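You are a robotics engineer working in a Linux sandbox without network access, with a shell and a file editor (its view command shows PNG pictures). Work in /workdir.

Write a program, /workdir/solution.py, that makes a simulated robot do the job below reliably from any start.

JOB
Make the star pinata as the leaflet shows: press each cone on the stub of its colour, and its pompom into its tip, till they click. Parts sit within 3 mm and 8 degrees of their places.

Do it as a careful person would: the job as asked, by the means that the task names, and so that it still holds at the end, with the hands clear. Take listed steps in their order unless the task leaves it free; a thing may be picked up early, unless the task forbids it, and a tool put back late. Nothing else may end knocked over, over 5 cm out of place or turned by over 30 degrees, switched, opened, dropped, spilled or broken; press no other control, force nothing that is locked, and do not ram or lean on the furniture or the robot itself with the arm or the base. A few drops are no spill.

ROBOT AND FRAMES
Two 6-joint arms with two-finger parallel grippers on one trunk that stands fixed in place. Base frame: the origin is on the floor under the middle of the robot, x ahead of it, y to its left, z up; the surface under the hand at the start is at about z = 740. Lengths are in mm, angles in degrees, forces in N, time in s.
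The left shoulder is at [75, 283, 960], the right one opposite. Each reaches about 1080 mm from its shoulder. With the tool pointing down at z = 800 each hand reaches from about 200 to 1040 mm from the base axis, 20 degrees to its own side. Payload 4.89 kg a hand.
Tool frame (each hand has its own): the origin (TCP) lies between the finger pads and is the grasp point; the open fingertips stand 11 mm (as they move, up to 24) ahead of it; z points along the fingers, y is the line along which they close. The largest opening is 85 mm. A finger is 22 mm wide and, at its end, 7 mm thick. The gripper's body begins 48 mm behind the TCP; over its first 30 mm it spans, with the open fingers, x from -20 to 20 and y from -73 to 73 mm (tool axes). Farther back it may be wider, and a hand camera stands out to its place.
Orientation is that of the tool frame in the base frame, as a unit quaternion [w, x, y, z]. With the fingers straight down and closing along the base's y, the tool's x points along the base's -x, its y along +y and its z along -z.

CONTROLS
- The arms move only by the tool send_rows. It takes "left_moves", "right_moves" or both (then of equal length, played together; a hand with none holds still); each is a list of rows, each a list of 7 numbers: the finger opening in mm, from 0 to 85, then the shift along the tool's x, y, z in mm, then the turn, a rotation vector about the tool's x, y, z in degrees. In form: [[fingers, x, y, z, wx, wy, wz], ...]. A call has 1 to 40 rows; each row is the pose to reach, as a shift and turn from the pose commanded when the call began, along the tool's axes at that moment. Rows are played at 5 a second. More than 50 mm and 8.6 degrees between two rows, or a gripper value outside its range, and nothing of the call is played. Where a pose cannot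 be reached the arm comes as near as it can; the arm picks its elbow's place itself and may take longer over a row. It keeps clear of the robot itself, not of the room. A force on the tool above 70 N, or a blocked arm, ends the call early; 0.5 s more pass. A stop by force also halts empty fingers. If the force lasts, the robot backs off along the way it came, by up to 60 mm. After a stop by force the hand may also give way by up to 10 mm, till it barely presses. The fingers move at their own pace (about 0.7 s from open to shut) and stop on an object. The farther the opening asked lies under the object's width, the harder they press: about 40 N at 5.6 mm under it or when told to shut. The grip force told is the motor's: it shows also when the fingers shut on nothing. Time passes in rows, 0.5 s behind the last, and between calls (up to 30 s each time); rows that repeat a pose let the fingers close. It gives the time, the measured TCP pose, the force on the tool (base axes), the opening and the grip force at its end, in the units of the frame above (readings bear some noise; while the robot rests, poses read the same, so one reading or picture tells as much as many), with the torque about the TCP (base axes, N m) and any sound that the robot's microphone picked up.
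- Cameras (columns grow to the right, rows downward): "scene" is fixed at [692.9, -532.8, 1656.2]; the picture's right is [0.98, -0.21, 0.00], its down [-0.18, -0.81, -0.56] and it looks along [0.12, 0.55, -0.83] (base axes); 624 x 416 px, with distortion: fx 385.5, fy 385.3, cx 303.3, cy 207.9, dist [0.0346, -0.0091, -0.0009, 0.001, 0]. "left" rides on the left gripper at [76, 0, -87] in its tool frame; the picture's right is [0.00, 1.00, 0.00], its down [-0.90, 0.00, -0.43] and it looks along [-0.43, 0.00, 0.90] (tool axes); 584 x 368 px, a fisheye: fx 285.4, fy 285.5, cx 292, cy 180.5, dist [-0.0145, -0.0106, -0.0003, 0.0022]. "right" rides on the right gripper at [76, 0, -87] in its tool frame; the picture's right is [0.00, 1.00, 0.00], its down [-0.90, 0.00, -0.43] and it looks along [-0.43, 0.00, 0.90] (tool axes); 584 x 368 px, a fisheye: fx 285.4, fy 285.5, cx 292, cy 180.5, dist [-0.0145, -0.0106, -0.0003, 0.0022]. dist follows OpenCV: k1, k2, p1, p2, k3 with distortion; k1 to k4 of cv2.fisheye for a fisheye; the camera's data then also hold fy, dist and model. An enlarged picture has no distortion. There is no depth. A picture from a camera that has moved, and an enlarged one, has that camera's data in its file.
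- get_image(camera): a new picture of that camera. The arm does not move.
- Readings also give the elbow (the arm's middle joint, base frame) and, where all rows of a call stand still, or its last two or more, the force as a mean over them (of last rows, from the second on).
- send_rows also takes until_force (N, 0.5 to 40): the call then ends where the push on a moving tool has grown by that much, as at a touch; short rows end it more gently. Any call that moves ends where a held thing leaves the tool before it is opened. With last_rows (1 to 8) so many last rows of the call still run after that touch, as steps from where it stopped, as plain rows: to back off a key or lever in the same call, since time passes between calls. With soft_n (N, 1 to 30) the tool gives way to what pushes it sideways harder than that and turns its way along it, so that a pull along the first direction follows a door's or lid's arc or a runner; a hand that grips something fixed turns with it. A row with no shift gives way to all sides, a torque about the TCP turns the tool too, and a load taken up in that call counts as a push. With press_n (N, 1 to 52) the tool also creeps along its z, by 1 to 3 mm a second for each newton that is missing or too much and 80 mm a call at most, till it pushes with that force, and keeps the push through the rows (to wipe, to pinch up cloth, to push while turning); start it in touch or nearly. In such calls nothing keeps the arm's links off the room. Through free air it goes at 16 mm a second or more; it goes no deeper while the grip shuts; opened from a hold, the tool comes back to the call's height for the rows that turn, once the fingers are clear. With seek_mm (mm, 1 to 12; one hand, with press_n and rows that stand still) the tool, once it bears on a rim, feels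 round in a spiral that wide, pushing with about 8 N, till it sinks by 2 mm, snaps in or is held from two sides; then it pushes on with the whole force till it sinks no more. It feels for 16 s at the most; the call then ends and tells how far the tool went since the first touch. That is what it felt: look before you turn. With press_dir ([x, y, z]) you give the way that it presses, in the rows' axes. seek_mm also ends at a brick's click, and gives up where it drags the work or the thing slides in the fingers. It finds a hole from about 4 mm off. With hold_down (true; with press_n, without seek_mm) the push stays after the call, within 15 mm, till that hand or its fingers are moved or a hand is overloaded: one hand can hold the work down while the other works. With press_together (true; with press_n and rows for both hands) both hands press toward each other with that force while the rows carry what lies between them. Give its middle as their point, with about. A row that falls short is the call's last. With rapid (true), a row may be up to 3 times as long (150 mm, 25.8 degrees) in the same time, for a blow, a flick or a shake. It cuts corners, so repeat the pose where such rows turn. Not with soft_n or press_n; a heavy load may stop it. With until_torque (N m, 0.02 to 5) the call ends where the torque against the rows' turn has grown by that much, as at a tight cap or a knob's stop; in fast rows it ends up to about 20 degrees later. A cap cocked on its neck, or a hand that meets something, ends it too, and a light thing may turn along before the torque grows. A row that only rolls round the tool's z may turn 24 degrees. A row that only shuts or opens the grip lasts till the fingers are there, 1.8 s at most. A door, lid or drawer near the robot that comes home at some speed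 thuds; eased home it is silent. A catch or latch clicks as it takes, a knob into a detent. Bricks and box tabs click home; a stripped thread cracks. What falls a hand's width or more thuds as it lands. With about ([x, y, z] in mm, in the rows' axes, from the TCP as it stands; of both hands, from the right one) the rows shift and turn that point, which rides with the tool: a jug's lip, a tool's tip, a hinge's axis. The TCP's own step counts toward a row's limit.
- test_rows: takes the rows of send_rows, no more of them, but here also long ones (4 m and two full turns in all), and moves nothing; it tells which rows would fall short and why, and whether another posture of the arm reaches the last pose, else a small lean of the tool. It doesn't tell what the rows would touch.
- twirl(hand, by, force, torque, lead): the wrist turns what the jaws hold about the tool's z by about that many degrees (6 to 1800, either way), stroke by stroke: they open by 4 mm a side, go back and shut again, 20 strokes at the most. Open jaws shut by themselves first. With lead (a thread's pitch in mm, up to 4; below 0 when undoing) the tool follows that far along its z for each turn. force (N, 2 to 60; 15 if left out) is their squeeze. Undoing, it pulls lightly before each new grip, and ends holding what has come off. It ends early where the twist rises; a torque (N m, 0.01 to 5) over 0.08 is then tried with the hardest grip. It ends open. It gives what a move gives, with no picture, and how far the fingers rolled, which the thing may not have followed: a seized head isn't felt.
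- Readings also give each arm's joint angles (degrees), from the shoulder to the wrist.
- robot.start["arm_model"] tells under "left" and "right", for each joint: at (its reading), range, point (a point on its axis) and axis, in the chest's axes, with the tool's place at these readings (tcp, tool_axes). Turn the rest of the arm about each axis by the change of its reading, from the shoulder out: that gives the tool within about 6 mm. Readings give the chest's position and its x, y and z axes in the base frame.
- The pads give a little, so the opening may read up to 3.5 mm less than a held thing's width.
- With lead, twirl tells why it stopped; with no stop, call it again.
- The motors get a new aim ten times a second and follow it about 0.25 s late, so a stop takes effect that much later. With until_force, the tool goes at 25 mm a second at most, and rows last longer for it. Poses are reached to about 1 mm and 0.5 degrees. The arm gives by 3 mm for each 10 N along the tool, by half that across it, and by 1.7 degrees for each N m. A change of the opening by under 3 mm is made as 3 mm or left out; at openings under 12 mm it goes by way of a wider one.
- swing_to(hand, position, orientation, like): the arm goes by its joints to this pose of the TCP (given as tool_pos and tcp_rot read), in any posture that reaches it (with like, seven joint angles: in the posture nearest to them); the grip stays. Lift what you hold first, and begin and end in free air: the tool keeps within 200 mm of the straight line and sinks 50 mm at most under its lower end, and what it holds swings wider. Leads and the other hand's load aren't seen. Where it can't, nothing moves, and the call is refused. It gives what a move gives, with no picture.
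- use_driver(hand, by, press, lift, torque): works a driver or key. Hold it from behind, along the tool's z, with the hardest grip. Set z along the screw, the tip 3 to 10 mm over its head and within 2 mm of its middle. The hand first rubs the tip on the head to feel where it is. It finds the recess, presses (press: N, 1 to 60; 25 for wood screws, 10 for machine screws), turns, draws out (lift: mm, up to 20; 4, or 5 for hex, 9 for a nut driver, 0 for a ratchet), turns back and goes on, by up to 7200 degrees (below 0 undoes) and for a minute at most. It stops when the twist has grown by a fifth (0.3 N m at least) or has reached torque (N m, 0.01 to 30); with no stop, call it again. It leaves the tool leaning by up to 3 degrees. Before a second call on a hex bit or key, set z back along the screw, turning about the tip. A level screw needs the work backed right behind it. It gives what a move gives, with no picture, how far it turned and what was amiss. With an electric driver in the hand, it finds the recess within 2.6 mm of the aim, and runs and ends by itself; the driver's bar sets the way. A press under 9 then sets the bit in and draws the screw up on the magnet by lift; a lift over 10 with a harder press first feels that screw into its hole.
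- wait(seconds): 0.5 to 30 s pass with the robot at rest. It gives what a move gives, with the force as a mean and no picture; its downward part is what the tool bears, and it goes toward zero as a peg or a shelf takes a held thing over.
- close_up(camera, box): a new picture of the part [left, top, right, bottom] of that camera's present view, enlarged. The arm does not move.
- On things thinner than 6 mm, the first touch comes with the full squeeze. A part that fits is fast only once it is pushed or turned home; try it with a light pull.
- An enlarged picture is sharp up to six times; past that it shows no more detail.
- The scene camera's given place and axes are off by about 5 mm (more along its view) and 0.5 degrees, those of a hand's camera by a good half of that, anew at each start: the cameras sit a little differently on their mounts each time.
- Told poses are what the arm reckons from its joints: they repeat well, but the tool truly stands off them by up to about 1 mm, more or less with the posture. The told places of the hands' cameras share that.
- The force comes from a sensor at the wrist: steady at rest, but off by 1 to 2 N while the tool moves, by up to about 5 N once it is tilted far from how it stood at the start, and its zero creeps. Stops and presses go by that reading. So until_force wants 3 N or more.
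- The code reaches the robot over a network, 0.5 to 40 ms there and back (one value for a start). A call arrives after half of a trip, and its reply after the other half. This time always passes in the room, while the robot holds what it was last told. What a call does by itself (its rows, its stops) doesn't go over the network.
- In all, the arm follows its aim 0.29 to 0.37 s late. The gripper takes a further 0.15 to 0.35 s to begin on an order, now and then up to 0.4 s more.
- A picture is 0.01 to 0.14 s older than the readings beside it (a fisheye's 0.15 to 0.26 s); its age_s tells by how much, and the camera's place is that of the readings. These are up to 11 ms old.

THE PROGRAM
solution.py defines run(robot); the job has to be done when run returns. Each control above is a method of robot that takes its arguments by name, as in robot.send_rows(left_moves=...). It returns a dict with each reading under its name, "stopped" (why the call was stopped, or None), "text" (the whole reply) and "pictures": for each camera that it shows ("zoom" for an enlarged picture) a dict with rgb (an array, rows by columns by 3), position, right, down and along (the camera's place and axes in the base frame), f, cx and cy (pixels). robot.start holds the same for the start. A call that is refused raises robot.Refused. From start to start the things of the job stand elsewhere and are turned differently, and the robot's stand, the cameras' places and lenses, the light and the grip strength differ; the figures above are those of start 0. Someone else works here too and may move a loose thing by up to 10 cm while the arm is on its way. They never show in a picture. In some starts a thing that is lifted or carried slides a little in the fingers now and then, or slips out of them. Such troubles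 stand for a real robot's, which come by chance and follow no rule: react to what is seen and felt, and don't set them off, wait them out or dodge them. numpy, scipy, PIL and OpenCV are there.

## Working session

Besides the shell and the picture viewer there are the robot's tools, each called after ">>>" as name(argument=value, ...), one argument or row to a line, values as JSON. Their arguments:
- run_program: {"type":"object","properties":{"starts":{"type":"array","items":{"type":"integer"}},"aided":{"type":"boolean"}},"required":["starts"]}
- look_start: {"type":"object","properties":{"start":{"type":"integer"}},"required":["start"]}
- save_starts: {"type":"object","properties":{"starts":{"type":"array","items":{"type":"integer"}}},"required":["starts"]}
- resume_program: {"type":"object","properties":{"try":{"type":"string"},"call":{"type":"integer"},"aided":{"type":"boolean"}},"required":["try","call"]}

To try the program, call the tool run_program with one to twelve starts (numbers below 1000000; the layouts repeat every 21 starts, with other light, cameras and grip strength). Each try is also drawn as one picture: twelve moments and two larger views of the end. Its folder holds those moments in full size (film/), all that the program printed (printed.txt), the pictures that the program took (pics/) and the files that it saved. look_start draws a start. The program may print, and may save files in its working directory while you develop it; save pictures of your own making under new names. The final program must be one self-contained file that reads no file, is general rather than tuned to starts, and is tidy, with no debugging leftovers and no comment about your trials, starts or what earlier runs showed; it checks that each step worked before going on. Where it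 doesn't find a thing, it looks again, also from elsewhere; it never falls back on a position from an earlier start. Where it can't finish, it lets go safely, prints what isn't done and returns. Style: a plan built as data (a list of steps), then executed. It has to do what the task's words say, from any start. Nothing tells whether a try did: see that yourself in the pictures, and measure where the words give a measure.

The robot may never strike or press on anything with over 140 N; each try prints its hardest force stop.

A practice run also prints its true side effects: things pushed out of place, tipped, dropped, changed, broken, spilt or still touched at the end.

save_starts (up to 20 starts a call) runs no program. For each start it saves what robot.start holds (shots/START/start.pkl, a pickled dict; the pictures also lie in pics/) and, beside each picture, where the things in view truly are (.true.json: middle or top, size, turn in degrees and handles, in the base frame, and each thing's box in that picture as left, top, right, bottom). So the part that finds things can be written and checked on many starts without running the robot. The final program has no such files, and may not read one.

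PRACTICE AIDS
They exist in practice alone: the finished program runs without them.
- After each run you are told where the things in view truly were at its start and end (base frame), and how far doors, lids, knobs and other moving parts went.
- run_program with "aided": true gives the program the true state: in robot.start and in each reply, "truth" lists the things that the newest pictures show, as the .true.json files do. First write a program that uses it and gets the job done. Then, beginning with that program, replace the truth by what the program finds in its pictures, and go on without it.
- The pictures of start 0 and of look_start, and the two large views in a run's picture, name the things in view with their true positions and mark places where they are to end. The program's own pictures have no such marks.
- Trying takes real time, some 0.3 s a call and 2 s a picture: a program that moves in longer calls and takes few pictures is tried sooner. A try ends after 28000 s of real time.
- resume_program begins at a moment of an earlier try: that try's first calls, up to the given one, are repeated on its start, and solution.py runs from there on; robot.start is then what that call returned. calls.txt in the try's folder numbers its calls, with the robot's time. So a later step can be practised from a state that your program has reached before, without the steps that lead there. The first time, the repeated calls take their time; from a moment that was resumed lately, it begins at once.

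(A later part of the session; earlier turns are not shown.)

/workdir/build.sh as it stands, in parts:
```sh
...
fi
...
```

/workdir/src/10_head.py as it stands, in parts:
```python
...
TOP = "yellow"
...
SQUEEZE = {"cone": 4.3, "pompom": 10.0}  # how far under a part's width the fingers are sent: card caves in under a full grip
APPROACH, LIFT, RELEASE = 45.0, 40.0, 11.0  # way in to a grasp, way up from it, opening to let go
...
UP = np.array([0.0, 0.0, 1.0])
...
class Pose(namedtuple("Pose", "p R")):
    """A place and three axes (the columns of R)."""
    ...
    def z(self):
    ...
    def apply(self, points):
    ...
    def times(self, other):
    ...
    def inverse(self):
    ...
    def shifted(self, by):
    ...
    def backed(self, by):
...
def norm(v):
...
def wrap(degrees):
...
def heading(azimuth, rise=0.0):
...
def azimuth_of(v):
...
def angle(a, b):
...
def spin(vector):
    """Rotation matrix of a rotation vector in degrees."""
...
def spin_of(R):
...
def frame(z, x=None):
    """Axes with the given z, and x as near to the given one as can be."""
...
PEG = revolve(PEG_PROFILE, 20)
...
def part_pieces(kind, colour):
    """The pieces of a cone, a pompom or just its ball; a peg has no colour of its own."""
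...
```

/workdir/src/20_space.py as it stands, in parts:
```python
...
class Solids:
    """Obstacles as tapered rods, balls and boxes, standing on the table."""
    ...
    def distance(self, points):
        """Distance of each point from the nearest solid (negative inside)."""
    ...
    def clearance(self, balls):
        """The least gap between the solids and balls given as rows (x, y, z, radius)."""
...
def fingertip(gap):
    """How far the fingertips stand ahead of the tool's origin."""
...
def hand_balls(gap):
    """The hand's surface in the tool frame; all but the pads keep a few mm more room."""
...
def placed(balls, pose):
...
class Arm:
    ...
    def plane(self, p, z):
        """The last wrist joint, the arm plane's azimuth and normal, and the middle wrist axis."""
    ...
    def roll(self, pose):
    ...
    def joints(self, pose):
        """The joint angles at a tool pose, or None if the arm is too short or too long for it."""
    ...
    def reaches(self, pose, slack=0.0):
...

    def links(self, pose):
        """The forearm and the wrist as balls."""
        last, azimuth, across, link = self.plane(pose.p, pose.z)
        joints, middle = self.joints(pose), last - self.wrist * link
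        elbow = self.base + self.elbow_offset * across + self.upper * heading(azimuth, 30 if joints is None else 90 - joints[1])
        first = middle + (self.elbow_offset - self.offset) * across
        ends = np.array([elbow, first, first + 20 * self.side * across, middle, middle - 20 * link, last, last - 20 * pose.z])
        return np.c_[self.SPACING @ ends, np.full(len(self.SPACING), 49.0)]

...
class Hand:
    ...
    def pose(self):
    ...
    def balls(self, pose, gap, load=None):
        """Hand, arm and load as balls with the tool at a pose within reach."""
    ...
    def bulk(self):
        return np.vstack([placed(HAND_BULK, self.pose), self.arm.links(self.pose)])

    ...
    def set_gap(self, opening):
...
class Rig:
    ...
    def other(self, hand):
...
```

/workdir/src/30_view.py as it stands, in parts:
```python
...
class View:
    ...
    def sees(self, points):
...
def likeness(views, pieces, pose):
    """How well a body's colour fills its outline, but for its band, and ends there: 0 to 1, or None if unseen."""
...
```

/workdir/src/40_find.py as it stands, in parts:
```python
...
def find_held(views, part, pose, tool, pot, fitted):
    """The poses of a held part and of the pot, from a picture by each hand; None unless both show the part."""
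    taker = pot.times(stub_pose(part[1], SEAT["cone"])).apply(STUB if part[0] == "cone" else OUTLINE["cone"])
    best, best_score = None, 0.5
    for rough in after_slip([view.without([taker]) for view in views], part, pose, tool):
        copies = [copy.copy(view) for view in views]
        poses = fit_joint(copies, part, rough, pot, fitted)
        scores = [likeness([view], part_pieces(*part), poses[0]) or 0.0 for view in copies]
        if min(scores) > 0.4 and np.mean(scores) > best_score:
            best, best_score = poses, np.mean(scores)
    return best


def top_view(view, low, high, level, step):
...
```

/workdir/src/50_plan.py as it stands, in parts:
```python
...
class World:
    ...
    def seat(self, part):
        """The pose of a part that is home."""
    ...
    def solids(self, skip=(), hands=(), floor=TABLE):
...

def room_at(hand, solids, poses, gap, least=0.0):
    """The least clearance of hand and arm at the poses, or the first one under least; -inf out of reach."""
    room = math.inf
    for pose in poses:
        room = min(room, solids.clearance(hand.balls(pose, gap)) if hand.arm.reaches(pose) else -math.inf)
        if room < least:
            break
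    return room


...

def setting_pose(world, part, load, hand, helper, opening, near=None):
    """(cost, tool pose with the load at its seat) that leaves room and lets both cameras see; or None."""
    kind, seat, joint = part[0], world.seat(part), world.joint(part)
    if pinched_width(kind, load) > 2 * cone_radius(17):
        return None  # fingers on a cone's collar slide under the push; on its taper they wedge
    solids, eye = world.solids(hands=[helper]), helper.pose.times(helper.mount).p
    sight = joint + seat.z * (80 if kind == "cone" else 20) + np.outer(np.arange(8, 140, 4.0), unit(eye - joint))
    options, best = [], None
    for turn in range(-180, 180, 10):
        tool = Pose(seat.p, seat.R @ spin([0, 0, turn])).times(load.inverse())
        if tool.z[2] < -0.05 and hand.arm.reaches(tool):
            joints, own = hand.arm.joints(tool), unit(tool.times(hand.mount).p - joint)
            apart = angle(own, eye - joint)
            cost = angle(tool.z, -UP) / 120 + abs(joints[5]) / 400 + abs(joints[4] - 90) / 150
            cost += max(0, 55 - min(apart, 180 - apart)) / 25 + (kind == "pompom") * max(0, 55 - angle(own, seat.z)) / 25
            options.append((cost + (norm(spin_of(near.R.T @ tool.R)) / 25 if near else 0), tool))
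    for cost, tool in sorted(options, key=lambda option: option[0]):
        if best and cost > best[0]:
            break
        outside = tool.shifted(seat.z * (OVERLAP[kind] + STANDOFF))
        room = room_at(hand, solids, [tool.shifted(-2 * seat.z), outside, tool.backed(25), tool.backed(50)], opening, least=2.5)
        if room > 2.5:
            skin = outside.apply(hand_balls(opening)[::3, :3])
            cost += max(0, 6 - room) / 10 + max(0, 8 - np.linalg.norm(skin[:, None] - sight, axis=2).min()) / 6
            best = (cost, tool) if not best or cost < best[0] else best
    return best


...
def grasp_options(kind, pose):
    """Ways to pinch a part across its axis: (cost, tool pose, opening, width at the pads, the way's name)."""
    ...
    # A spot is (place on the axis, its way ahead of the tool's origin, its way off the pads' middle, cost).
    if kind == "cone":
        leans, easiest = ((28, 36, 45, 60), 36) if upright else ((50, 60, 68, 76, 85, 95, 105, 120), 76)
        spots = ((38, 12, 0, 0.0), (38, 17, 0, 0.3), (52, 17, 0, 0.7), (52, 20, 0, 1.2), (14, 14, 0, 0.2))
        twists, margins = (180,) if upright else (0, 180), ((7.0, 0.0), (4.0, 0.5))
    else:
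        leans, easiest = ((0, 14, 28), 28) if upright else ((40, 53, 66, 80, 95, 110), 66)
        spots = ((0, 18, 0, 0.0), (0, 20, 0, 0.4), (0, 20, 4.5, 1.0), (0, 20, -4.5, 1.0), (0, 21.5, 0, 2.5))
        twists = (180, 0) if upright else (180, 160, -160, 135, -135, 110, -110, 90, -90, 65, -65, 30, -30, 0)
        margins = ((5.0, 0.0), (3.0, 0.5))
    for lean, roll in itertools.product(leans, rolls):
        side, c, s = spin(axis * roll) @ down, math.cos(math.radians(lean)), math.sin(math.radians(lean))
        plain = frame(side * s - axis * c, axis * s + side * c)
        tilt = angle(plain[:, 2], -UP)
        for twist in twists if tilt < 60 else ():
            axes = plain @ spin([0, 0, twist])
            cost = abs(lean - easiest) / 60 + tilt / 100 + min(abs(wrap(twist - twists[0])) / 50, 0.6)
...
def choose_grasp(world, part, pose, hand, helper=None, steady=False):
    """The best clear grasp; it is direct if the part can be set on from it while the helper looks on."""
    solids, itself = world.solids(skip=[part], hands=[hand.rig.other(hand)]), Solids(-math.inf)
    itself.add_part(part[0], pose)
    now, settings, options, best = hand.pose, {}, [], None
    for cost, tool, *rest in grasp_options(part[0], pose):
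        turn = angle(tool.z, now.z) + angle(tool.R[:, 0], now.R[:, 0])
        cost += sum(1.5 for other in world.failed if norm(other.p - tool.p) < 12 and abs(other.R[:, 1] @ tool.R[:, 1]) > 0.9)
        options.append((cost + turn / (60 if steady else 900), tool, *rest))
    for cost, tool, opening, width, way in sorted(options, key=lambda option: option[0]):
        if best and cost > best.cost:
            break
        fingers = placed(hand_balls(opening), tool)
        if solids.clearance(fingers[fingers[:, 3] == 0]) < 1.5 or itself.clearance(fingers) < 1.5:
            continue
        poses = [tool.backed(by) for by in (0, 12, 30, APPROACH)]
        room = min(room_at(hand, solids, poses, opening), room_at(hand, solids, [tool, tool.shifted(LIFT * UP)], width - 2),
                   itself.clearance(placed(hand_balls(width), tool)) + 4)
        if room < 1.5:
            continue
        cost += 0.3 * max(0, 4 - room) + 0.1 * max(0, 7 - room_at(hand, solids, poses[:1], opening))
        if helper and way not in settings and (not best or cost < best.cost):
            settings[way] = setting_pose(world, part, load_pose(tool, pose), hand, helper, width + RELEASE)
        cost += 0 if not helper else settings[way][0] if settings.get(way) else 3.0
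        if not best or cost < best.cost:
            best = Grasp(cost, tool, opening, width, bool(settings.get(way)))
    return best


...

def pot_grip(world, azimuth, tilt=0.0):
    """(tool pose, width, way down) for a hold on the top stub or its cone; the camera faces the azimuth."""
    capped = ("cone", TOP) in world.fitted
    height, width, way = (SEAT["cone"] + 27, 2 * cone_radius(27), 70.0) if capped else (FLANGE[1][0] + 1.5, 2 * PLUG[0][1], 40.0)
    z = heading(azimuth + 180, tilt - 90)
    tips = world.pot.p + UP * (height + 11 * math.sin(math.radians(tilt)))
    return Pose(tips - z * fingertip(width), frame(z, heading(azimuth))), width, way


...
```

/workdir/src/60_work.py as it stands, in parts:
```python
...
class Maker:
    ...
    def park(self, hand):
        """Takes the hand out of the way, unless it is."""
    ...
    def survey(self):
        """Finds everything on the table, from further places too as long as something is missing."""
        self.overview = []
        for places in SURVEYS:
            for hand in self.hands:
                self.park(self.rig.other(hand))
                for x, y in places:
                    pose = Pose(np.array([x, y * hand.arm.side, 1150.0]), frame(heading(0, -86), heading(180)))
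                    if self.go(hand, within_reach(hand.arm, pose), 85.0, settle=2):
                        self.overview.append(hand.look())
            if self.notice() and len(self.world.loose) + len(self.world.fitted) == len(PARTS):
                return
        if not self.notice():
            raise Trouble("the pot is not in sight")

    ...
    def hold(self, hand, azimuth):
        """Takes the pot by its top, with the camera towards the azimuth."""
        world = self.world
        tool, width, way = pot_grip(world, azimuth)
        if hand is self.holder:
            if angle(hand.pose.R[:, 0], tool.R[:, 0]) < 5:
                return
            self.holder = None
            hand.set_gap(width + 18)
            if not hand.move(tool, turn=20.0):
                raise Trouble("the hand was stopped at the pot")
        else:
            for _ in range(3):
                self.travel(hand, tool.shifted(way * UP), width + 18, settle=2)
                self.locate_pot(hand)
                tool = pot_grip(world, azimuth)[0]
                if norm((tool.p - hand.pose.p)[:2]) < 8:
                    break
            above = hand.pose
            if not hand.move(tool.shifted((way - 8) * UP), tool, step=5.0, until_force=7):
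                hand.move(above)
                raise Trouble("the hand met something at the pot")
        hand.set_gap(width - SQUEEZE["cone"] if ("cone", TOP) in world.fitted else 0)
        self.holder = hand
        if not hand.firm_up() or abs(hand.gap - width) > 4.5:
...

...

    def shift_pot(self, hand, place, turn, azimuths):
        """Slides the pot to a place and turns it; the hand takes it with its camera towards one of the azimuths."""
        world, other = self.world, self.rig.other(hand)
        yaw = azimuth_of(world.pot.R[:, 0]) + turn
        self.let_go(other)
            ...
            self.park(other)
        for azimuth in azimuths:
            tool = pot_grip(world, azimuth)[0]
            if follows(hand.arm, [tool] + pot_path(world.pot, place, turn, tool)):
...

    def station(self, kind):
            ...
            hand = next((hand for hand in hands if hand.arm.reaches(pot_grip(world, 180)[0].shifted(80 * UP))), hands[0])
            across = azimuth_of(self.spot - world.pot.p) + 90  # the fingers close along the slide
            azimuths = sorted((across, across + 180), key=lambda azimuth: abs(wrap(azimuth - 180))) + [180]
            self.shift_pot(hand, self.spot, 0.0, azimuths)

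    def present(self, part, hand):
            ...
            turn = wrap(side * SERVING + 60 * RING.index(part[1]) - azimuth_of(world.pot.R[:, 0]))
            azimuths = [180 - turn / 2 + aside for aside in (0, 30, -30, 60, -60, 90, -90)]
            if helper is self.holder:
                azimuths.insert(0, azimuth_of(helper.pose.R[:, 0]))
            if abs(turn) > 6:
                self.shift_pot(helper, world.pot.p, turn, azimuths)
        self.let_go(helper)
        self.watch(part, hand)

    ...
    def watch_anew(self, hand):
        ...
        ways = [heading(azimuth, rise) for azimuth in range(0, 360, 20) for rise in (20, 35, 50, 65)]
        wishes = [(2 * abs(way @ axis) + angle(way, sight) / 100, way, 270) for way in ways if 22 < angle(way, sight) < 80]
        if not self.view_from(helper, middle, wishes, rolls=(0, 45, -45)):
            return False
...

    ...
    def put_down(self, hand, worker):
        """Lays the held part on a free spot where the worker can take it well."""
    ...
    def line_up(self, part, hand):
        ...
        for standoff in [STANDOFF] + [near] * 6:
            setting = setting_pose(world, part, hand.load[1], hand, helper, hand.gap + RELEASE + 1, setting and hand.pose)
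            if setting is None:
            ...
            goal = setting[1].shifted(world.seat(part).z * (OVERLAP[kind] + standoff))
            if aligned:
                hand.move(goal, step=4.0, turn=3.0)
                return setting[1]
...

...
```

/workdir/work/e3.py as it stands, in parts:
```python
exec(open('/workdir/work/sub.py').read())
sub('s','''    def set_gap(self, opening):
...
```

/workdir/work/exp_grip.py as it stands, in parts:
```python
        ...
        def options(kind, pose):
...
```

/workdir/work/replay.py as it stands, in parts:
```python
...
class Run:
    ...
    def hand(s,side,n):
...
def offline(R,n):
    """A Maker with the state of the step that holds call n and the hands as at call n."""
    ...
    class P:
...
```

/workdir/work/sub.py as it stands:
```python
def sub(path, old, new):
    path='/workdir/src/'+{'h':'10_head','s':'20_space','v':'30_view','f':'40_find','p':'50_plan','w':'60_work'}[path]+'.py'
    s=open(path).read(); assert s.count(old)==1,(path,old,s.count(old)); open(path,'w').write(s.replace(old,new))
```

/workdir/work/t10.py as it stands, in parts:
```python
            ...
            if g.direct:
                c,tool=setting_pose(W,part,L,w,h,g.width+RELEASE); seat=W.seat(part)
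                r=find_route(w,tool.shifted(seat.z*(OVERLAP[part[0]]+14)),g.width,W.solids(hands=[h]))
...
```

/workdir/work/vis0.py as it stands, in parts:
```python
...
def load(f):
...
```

View /workdir/work/t.png

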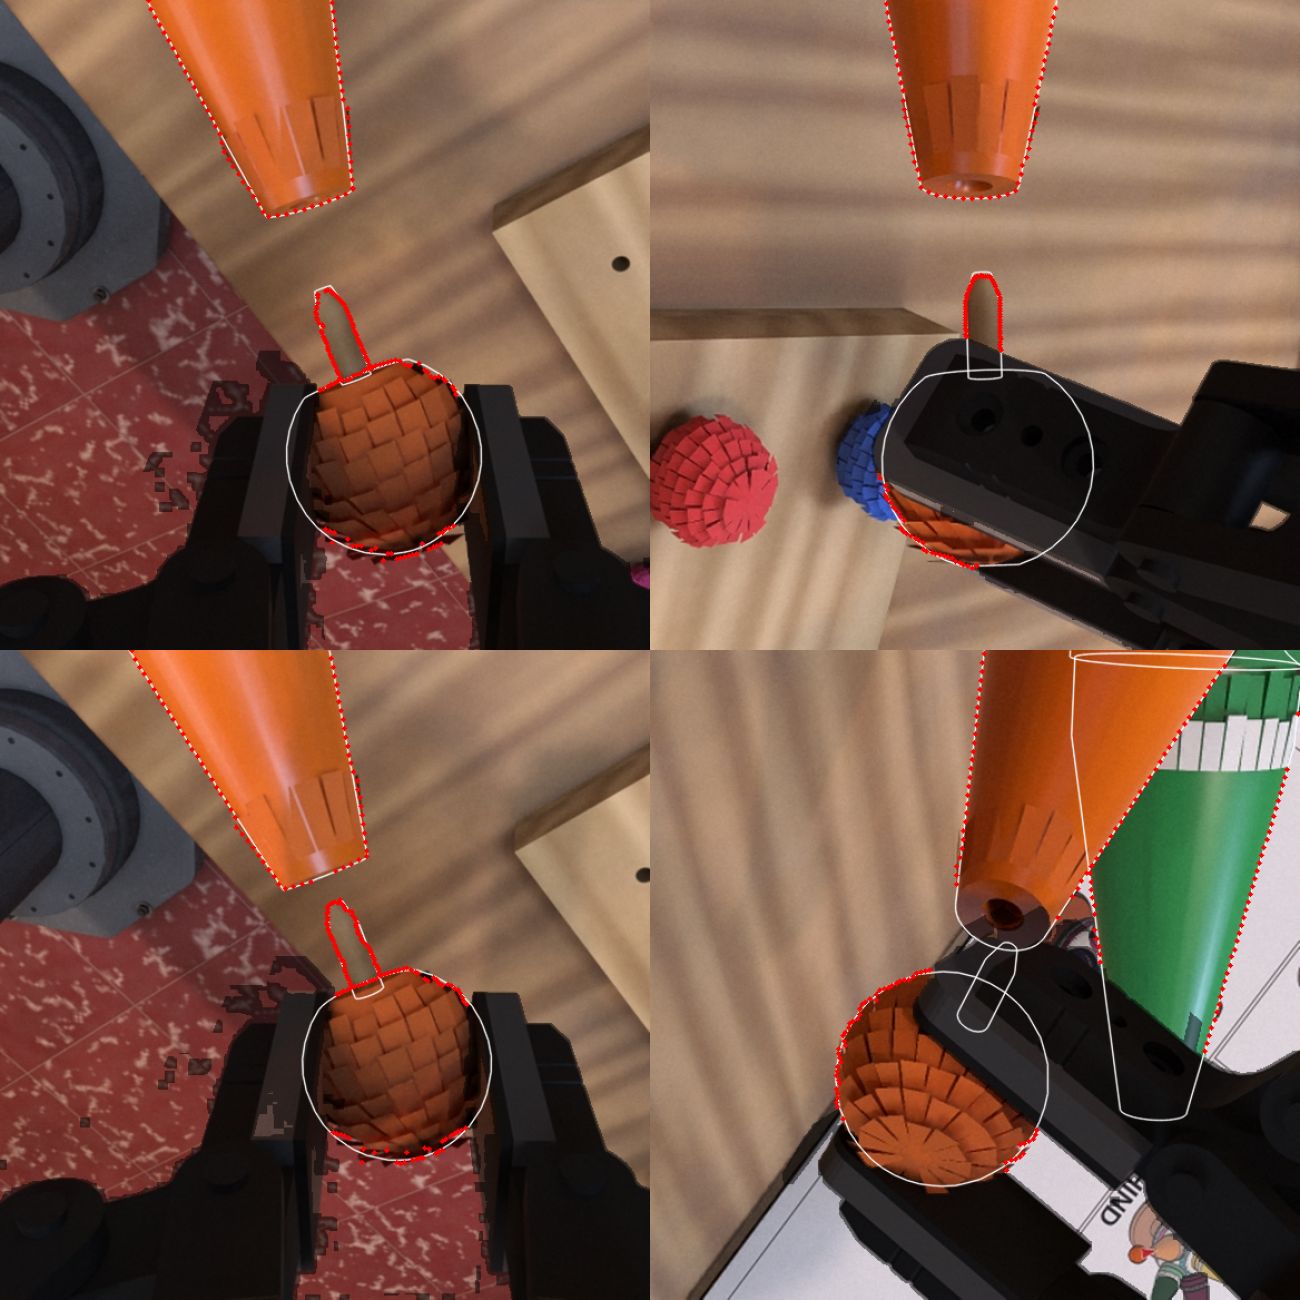

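```bash
cd /workdir && cat > work/t19.py <<'EOF'
exec(open('/workdir/work/replay.py').read())
R=Run('029_start0')
m=offline(R,327); L,Rr=m.hands; P=Rr.pose
print(R.rep[328][2]['text'])
def segs(h,pose):
    last,az,across,link=h.arm.plane(pose.p,pose.z); j=h.arm.joints(pose)
    sh=h.arm.base+h.arm.elbow_offset*across*0+ 135*across*np.sign(h.arm.elbow_offset or 1)
    return j
print(L.arm.joints(L.pose),L.arm.elbow_offset,L.arm.offset,L.arm.base,Rr.arm.elbow_offset,Rr.arm.offset)
print(L.arm.links(L.pose)[:,:3])
for i,row in enumerate(R.rep[328][1]['right_moves']):
    q=P.times(Pose(np.array(row[1:4]),spin(row[4:])))
    S=Solids(-1e9); S.balls=list(L.bulk())
    b=Rr.arm.links(q); d=S.distance(b[:,:3])-b[:,3]
    print(i+1,q.p,round(S.clearance(Rr.balls(q,25)),1),d.argmin(),b[d.argmin()],Rr.arm.joints(q))
print(Rr.arm.links(q)[:,:3])
EOF
python work/t19.py; python - <<'EOF'
import pickle,numpy as np
s=pickle.load(open('/workdir/shots/0/start.pkl','rb'))
for k in ('left','right'): print(np.array(s['arm_model'][k]['point']), np.array(s['arm_model'][k]['axis']).round(2))
EOF
```

```text
clock: 634.1
left_tool_pos: [588.1, -161.2, 992.3]
left_tcp_rot: [0.325, 0.169, 0.853, 0.372]
left_force: [-0.1, -1.6, -4.0]
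left_moment: [0.44, -0.35, 0.16]
left_finger_gap: 80.4
left_gripper_force: 0.1
left_joint angles: [53.1, 47.6, 0.0, 61.5, 107.8, 149.2, 31.4]
left_elbow: [242.9, 165.0, 1247.0]
right_tool_pos: [804.8, -333.8, 815.6]
right_tcp_rot: [0.034, 0.507, 0.861, -0.008]
right_force: [0.0, 0.1, 0.8]
right_moment: [-0.03, 0.01, 0.05]
right_finger_gap: 24.9
right_gripper_force: 39.7
right_joint angles: [-2.8, 44.4, 0.0, 78.3, 125.7, 92.6, 58.0]
right_elbow: [357.0, -427.9, 1264.1]
right hand out of reach, approached as far as the arm can: row 11 (row 11: the arm would meet the other arm; short by 18.0 mm and 4.0 degrees)
right joints allow a turn about the tool's z of: [110.0, -230.0]
chest position: [0.1, -0.1, 959.9]
chest axes: [[1.0, -0.0001, 0.0], [0.0001, 1.0, 0.0], [0.0, 0.0, 1.0]]
[-53.12  47.57  61.5  107.78  30.81 -31.43] -7.0255200000000215 -133.9737 [ 60.1 419.8 959.9] 6.994199999999989 134.01305000000002
[[ 242.76  164.68 1246.67]
 [ 274.53  122.33 1228.37]
 [ 306.3    79.99 1210.07]
 [ 338.08   37.65 1191.77]
 [ 369.85   -4.7  1173.47]
 [ 401.63  -47.04 1155.17]
 [ 433.4   -89.39 1136.86]
 [ 465.17 -131.73 1118.56]
 [ 481.17 -119.73 1118.56]
 [ 441.99 -149.13 1118.56]
 [ 402.81 -178.53 1118.56]
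 [ 363.63 -207.92 1118.56]
 [ 351.63 -191.93 1119.01]
 [ 375.63 -223.91 1118.12]
 [ 399.63 -255.89 1117.22]
 [ 423.63 -287.87 1116.32]
 [ 410.03 -298.37 1126.56]]
1 [718.52 -80.34 920.91] 23.7 2 [ 439.06 -302.26 1244.7    49.  ] [ 16.28  42.71  61.49  94.79  88.18 141.29]
2 [725.12 -99.79 912.76] 23.7 2 [ 438.15 -312.67 1244.07   49.  ] [ 14.86  42.17  63.8   97.4   88.78 134.88]
3 [ 734.53 -127.58  901.12] 24.4 2 [ 437.42 -327.28 1242.31   49.  ] [ 12.8   41.62  66.77 101.06  89.56 125.73]
4 [ 743.95 -155.38  889.49] 26.1 2 [ 437.35 -341.63 1239.63   49.  ] [ 10.72  41.3   69.37 104.64  90.25 116.58]
5 [ 753.36 -183.17  877.85] 28.8 2 [ 437.93 -355.83 1236.1    49.  ] [  8.62  41.21  71.64 108.15  90.85 107.43]
6 [ 762.78 -210.96  866.21] 32.5 2 [ 439.16 -369.94 1231.73   49.  ] [  6.51  41.35  73.59 111.59  91.36  98.28]
7 [ 772.2  -238.75  854.57] 37.3 2 [ 440.99 -384.03 1226.57   49.  ] [  4.38  41.69  75.22 114.95  91.76  89.13]
8 [ 781.61 -266.55  842.94] 43.2 2 [ 443.41 -398.19 1220.61   49.  ] [  2.24  42.24  76.53 118.23  92.06  79.98]
9 [ 791.03 -294.34  831.3 ] 50.2 2 [ 446.35 -412.47 1213.87   49.  ] [  0.11  42.99  77.54 121.42  92.26  70.83]
10 [ 800.45 -322.13  819.66] 58.4 2 [ 449.76 -426.93 1206.35   49.  ] [ -2.02  43.93  78.24 124.51  92.35  61.68]
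11 [ 809.86 -349.92  808.02] 67.9 2 [ 453.56 -441.62 1198.04   49.  ] [ -4.13  45.05  78.62 127.47  92.34  52.53]
12 [ 816.45 -369.38  799.88] 75.3 2 [ 456.42 -452.06 1191.76   49.  ] [ -5.6   45.94  78.71 129.46  92.27  46.12]
13 [ 819.28 -377.71  796.39] 78.6 2 [ 457.69 -456.58 1188.95   49.  ] [ -6.23  46.35  78.7  130.29  92.22  43.38]
14 [ 819.28 -377.71  796.39] 78.6 2 [ 457.69 -456.58 1188.95   49.  ] [ -6.23  46.35  78.7  130.29  92.22  43.38]
[[ 366.55 -446.62 1253.26]
 [ 412.12 -451.6  1221.1 ]
 [ 457.69 -456.58 1188.95]
 [ 503.26 -461.55 1156.79]
 [ 548.83 -466.53 1124.64]
 [ 594.41 -471.5  1092.49]
 [ 639.98 -476.48 1060.33]
 [ 685.55 -481.45 1028.18]
 [ 683.38 -501.34 1028.18]
 [ 688.7  -452.62 1028.18]
 [ 694.02 -403.9  1028.18]
 [ 699.34 -355.19 1028.18]
 [ 679.54 -353.02 1026.35]
 [ 719.13 -357.35 1030.  ]
 [ 758.73 -361.67 1033.66]
 [ 798.32 -365.99 1037.31]
 [ 796.59 -365.03 1057.21]]
[[ 60.  420.    0. ]
 [ 74.9 282.8   0. ]
 [ 74.9 282.8   0. ]
 [ 73.5 414.4 424.8]
 [462.9 456.7 407.4]
 [476.6 330.5 407.4]
 [576.  341.2 307.4]] [[ 0.    0.   -1.  ]
 [-0.11  0.99  0.  ]
 [ 0.    0.    0.  ]
 [-0.11  0.99  0.  ]
 [ 0.11 -0.99  0.  ]
 [ 0.99  0.11  0.  ]
 [ 0.    0.    1.  ]]
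[[  60.  -420.     0. ]
 [  57.9 -282.     0. ]
 [  57.9 -282.     0. ]
 [ 139.8 -411.8  417.4]
 [ 530.3 -405.9  384.1]
 [ 528.4 -278.9  384.1]
 [ 628.4 -277.5  284.1]] [[ 0.    0.    1.  ]
 [-0.02  1.    0.  ]
 [ 0.    0.    0.  ]
 [-0.02  1.    0.  ]
 [ 0.02 -1.    0.  ]
 [-1.   -0.02 -0.  ]
 [ 0.   -0.   -1.  ]]
```

```bash
cd /workdir && cat > work/e4.py <<'EOF'
exec(open('/workdir/work/sub.py').read())
sub('s','''    def links(self, pose):
        """The forearm and the wrist as balls."""
''','''    def strain(self, pose):
        """How near the joints are to their limits: 0 when well inside, 1 for each that is at one."""
        joints = self.joints(pose)
        return float(np.clip(1 - np.abs(joints[:, None] - self.LIMITS).min(1) / 12, 0, 1).sum())

    def links(self, pose, radius=49.0):
        """The forearm and the wrist as balls."""
''')
sub('s','''np.full(len(self.SPACING), 49.0)]''','''np.full(len(self.SPACING), radius)]''')
sub('s','''self.arm.links(self.pose)])''','''self.arm.links(self.pose, 66.0)])''')
sub('p','''def setting_pose(world, part, load, hand, helper, opening, near=None):
    """(cost, tool pose with the load at its seat) that leaves room and lets both cameras see; or None."""
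''','''def setting_pose(world, part, load, hand, helper, width, near=None):
    """(cost, tool pose with the load at its seat) that leaves room and lets both cameras see; or None.

    A pose near an earlier choice may be somewhat tighter, so that small corrections stay small.
    """
    slack, least, opening = (3.0, 0.0, width + RELEASE) if near else (0.0, 2.0, width + RELEASE)
''')
sub('p','''    for turn in range(-180, 180, 10):
        tool = Pose(seat.p, seat.R @ spin([0, 0, turn])).times(load.inverse())
        if tool.z[2] < -0.05 and hand.arm.reaches(tool):
''','''    turns = np.arange(-180, 180, 10) + (azimuth_of(seat.R.T @ near.times(load).R[:, 0]) if near else 0)
    for turn in turns:
        tool = Pose(seat.p, seat.R @ spin([0, 0, turn])).times(load.inverse())
        if tool.z[2] < -0.05 and hand.arm.reaches(tool, slack):
''')
sub('p','''+ abs(joints[4] - 90) / 150
''','''+ abs(joints[4] - 90) / 150 + hand.arm.strain(tool) / 2
''')
sub('p','''        room = room_at(hand, solids, [tool.shifted(-2 * seat.z), outside, tool.backed(25), tool.backed(50)], opening, least=2.5)
        if room > 2.5:
''','''        room = room_at(hand, solids, [tool, outside, tool.backed(25), tool.backed(50)], opening, least, 5.0)
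        if room > least and solids.clearance(placed(hand_balls(width), tool)) > least - 0.5:
''')
sub('p','''def room_at(hand, solids, poses, gap, least=0.0):''','''def room_at(hand, solids, poses, gap, least=0.0, slack=0.0):''')
sub('p','''if hand.arm.reaches(pose) else -math.inf)''','''if hand.arm.reaches(pose, slack) else -math.inf)''')
sub('p','''hand, helper, width + RELEASE)
''','''hand, helper, width - 2)
''')
sub('p','''    now, settings, options, best = hand.pose, {}, [], None
    for cost, tool, *rest in grasp_options(part[0], pose):
        turn = angle(tool.z, now.z) + angle(tool.R[:, 0], now.R[:, 0])
        cost += sum(1.5 for other in world.failed if norm(other.p - tool.p) < 12 and abs(other.R[:, 1] @ tool.R[:, 1]) > 0.9)
        options.append((cost + turn / (60 if steady else 900), tool, *rest))
''','''    now, turns, settings, options, best = hand.pose, {}, {}, [], None
    for cost, tool, *rest in grasp_options(part[0], pose):
        if id(tool.R) not in turns:
            turns[id(tool.R)] = angle(tool.z, now.z) + abs(hand.arm.roll(tool) - hand.arm.roll(now))
        cost += sum(1.5 for other in world.failed if norm(other.p - tool.p) < 12 and abs(other.R[:, 1] @ tool.R[:, 1]) > 0.9)
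        options.append((cost + turns[id(tool.R)] / (60 if steady else 900), tool, *rest))
''')
sub('p','''        cost += 0.3 * max(0, 4 - room) + 0.1 * max(0, 7 - room_at(hand, solids, poses[:1], opening))
''','''        cost += 0.3 * max(0, 4 - room) + 0.1 * max(0, 7 - room_at(hand, solids, poses[:1], opening))
        cost += 0 if steady else hand.arm.strain(tool) / 2
''')
sub('p','''(180, 160, -160, 135, -135, 110, -110, 90, -90, 65, -65, 30, -30, 0)''','''(180, 168, -168, 155, -155, 135, -135, 110, -110, 90, -90, 60, -60, 25, -25, 0)''')
sub('p','''def pot_grip(world, azimuth, tilt=0.0):''','''def pot_grip(world, azimuth):''')
sub('p','''    z = heading(azimuth + 180, tilt - 90)
    tips = world.pot.p + UP * (height + 11 * math.sin(math.radians(tilt)))
    return Pose(tips - z * fingertip(width), frame(z, heading(azimuth))), width, way
''','''    return Pose(world.pot.p + UP * (height + fingertip(width)), frame(-UP, heading(azimuth))), width, way
''')
sub('f','''        scores = [likeness([view], part_pieces(*part), poses[0]) or 0.0 for view in copies]
        if min(scores) > 0.4 and np.mean(scores) > best_score:
            best, best_score = poses, np.mean(scores)
''','''        scores = [likeness([view], part_pieces(*part), poses[0]) or 0.0 for view in copies]
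        if part[0] == "pompom":  # from the side a finger hides the ball, but the peg has to show
            scores[1] = copies[1].sees(poses[0].apply(PEG[:40])).mean()
        if min(scores) > 0.4 and np.mean(scores) > best_score:
            best, best_score = poses, np.mean(scores)
''')
sub('w','''        hand.set_gap(width - SQUEEZE["cone"] if ("cone", TOP) in world.fitted else 0)''','''        hand.set_gap(width - SQUEEZE["cone"] - 0.7 if ("cone", TOP) in world.fitted else 0)''')
sub('w','''            across = azimuth_of(self.spot - world.pot.p) + 90  # the fingers close along the slide
            azimuths = sorted((across, across + 180), key=lambda azimuth: abs(wrap(azimuth - 180))) + [180]
            self.shift_pot(hand, self.spot, 0.0, azimuths)
''','''            # A pot that is pulled straight by its top tips over; one that turns meanwhile slides lightly.
            places = np.linspace(world.pot.p, self.spot, 1 + math.ceil(norm(self.spot - world.pot.p) / 40))
            for place, turn in zip(places[1:], itertools.cycle((100.0, -100.0))):
                self.shift_pot(hand, place, turn)
''')
sub('w','''    def shift_pot(self, hand, place, turn, azimuths):
        """Slides the pot to a place and turns it; the hand takes it with its camera towards one of the azimuths."""
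''','''    def shift_pot(self, hand, place, turn):
        """Slides the pot to a place and turns it by so many degrees."""
''')
sub('w','''        for azimuth in azimuths:
            tool = pot_grip''','''        azimuths = [180 - turn / 2 + aside for aside in (0, 30, -30, 60, -60, 90, -90)]
        for azimuth in [azimuth_of(hand.pose.R[:, 0])] * (hand is self.holder) + azimuths:
            tool = pot_grip''')
sub('w','''            azimuths = [180 - turn / 2 + aside for aside in (0, 30, -30, 60, -60, 90, -90)]
            if helper is self.holder:
                azimuths.insert(0, azimuth_of(helper.pose.R[:, 0]))
            if abs(turn) > 6:
                self.shift_pot(helper, world.pot.p, turn, azimuths)
''','''            if abs(turn) > 6:
                self.shift_pot(helper, world.pot.p, turn)
''')
sub('w','''hand, helper, hand.gap + RELEASE + 1, setting and hand.pose)''','''hand, helper, hand.gap, setting and hand.pose)''')
sub('w','''            if aligned:
                hand.move''','''            if aligned and norm(spin_of(goal.R.T @ hand.pose.R)) < 8:
                hand.move''')
sub('w','''        for hand in self.hands:
            if hand.load and not hand.grips:
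                hand.load = None
            if hand.load:
                self.put_down(hand, hand)
''','''        for hand in self.hands:
            if hand.load and not hand.grips:
                hand.load = None
            if hand.load:
                self.park(self.rig.other(hand))
                self.put_down(hand, hand)
''')
sub('w','''        wishes = [(2 * abs(way @ axis) + angle(way, sight) / 100, way, 270) for way in ways if 22 < angle(way, sight) < 80]
''','''        wishes = [(abs(way @ axis) + angle(way, sight) / 100, way, 270) for way in ways
                  if 22 < angle(way, sight) < 80 and abs(way @ axis) < 0.45]
''')
EOF
python work/e4.py; sed -i 's/g.width+RELEASE)/g.width-2)/' work/t10.py; ./build.sh; python work/t10.py 0 4 2>&1 | cut -c1-220
```

```text
1988 solution.py
== start 0 [779.  22.] leaflet True
  station [750.  20. 830.]
   con ora [850. 295. 774.] 101 cost 0.9 direct lean 76 flip +1.0 tilt 25 open 54 route 1 set 0.3 turn 10 route 1 back route 3 j [  0.  50.  74. 104.  27.   0.] 0.7s
   con blu [711. 428. 774.] 101 cost 1.0 direct lean 76 flip +1.0 tilt 25 open 54 route 1 set 0.3 turn 10 route 1 back route 3 j [  0.  50.  74. 104.  27.   0.] 0.7s
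   con gre [647. 504. 762.] 86 cost 1.1 direct lean 76 flip +1.0 tilt 14 open 54 route 1 set 0.3 turn 10 route 1 back route 3 j [  0.  50.  74. 104.  27.   0.] 0.7s
   con red [880. 481. 749.] 0 cost 1.4 direct lean 36 flip -0.6 tilt 36 open 54 route 1 set 0.8 turn 30 route 2 back route 2 j [-5. 48. 71. 90. 29.  0.] 2.8s
   con pur [911. 388. 774.] 101 cost 0.9 direct lean 76 flip +1.0 tilt 25 open 54 route 1 set 0.3 turn 10 route 1 back route 3 j [-5. 48. 71. 90. 29. -0.] 0.6s
   con pin [785. 425. 774.] 101 cost 1.0 direct lean 76 flip +1.0 tilt 25 open 54 route 1 set 0.3 turn 10 route 1 back route 3 j [-5. 48. 71. 90. 29.  0.] 0.7s
   con yel [717. 261. 761.] 83 cost 1.4 direct lean 76 flip +1.0 tilt 7 open 54 route 1 set 1.3 turn 80 route 2 1.3s
  station [740.  90. 830.]
   pom ora [ 679. -171.  754.] 66 cost 2.9 direct lean 66 flip -0.9 tilt 0 open 37 route 1 set 0.9 turn -10 route 1 back route 2 j [ 13.  47.  71.  77. 146. -30.] 5.6s
   pom blu [ 865. -145.  775.] 0 cost 1.9 direct lean 28 flip -0.5 tilt 28 open 37 route 1 set 0.9 turn -0 route 1 back route 2 j [ 13.  47.  71.  77. 146. -30.] 4.3s
   pom red [ 800. -145.  775.] 0 cost 1.9 direct lean 28 flip -0.5 tilt 28 open 37 route 1 set 0.9 turn 0 route 1 back route 2 j [ 13.  47.  71.  77. 146. -30.] 4.4s
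   pom pur [ 913. -285.  754.] 66 cost 4.2 SHIFT lean 66 flip -0.3 tilt 0 open 37 route 1 landing (array([ 840. , -380. ,  754.5]), 66) 4.8s
   pom pin [ 675. -313.  754.] 66 cost 0.7 direct lean 66 flip -0.9 tilt 0 open 37 route 1 set 0.4 turn -10 route 2 back route 2 j [ 15.  47.  68.  73. 145. -30.] 0.8s
   pom gre [ 753. -342.  754.] 66 cost 0.8 direct lean 66 flip -0.9 tilt 0 open 37 route 1 set 0.4 turn -10 route 1 back route 2 j [ 15.  47.  68.  73. 145. -30.] 0.8s
   pom yel [ 735. -210.  775.] 0 cost 1.3 direct lean 14 flip -0.2 tilt 14 open 37 route 1 set 0.7 turn 70 route 2 2.6s
== start 4 [769.  32.] leaflet False
  station [750.  10. 830.]
   con ora [871. 293. 774.] 101 cost 1.0 direct lean 76 flip +1.0 tilt 25 open 54 route 1 set 0.3 turn 10 route 1 back route 3 j [ -1.  50.  74. 103.  27.   0.] 0.7s
   con blu [790. 324. 774.] 101 cost 1.0 direct lean 76 flip +1.0 tilt 25 open 54 route 1 set 0.3 turn 10 route 2 back route 3 j [ -1.  50.  74. 103.  27.  -0.] 0.8s
   con gre [659. 322. 764.] 97 cost 0.6 direct lean 76 flip +1.0 tilt 21 open 54 route 1 set 0.3 turn 10 route 1 back route 3 j [ -1.  50.  74. 103.  27.   0.] 0.5s
   con red [952. 465. 764.] 100 cost 0.9 direct lean 76 flip +1.0 tilt 24 open 54 route 1 set 0.3 turn 10 route 2 back route 3 j [-6. 48. 71. 89. 29. -0.] 0.8s
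   con pur [929. 392. 774.] 101 cost 0.9 direct lean 76 flip +1.0 tilt 25 open 54 route 1 set 0.3 turn 10 route 1 back route 3 j [-6. 48. 71. 89. 29.  0.] 0.6s
   con pin [799. 297. 774.] 101 cost 1.1 direct lean 85 flip +1.0 tilt 16 open 54 route 1 set 0.4 turn 10 route 1 back route 3 j [-6. 48. 71. 89. 29.  0.] 0.7s
   con yel [674. 321. 764.] 100 cost 2.0 direct lean 76 flip +1.0 tilt 24 open 54 route 1 set 1.3 turn 80 route 2 1.6s
  station [750.  60. 830.]
   pom ora [ 735. -195.  775.] 0 cost 1.9 direct lean 28 flip -0.5 tilt 28 open 37 route 1 set 0.9 turn -0 route 2 back route 2 j [ 11.  48.  69.  80. 148. -30.] 4.2s
   pom blu [ 865. -195.  775.] 0 cost 1.9 direct lean 28 flip -0.5 tilt 28 open 37 route 1 set 0.9 turn -0 route 1 back route 2 j [ 11.  48.  69.  80. 148. -30.] 3.9s
   pom red [ 681. -233.  754.] 66 cost 0.7 direct lean 66 flip -0.9 tilt 0 open 37 route 1 set 0.4 turn -10 route 2 back route 2 j [ 11.  48.  69.  80. 148. -30.] 0.6s
   pom pur [ 813. -370.  754.] 66 cost 4.6 SHIFT lean 66 flip +0.5 tilt 0 open 37 route 1 landing (array([ 820. , -440. ,  754.5]), 66) 4.5s
   pom pin [ 697. -389.  754.] 66 cost 0.8 direct lean 66 flip -0.9 tilt 0 open 37 route 1 set 0.4 turn -10 route 1 back route 2 j [ 13.  48.  67.  75. 147. -30.] 0.7s
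   pom gre [ 887. -371.  754.] 66 cost 3.2 direct lean 53 flip -0.8 tilt 16 open 37 route 1 set 0.9 turn -50 route 1 back route 2 j [ 13.  48.  67.  75. 147. -30.] 5.9s
   pom yel [ 735. -260.  775.] 0 cost 1.3 direct lean 14 flip -0.2 tilt 14 open 37 route 1 set 0.7 turn 70 route 2 2.1s
```

```bash
cd /workdir && sed -i "s/print(f\"==== step {index} {step} after call {DEV\['n'\]}\")/print(f\"==== step {index} {step} after call {DEV['n']} wall {time.strftime('%H:%M:%S')}\")/" work/dev_tail.py && grep -n "==== step" work/dev_tail.py
./build.sh dev - "[0,1,2,3,10,11]" 2
```

```text
138:    print(f"==== step {index} {step} after call {DEV['n']} wall {time.strftime('%H:%M:%S')}")
2167 solution.py
```

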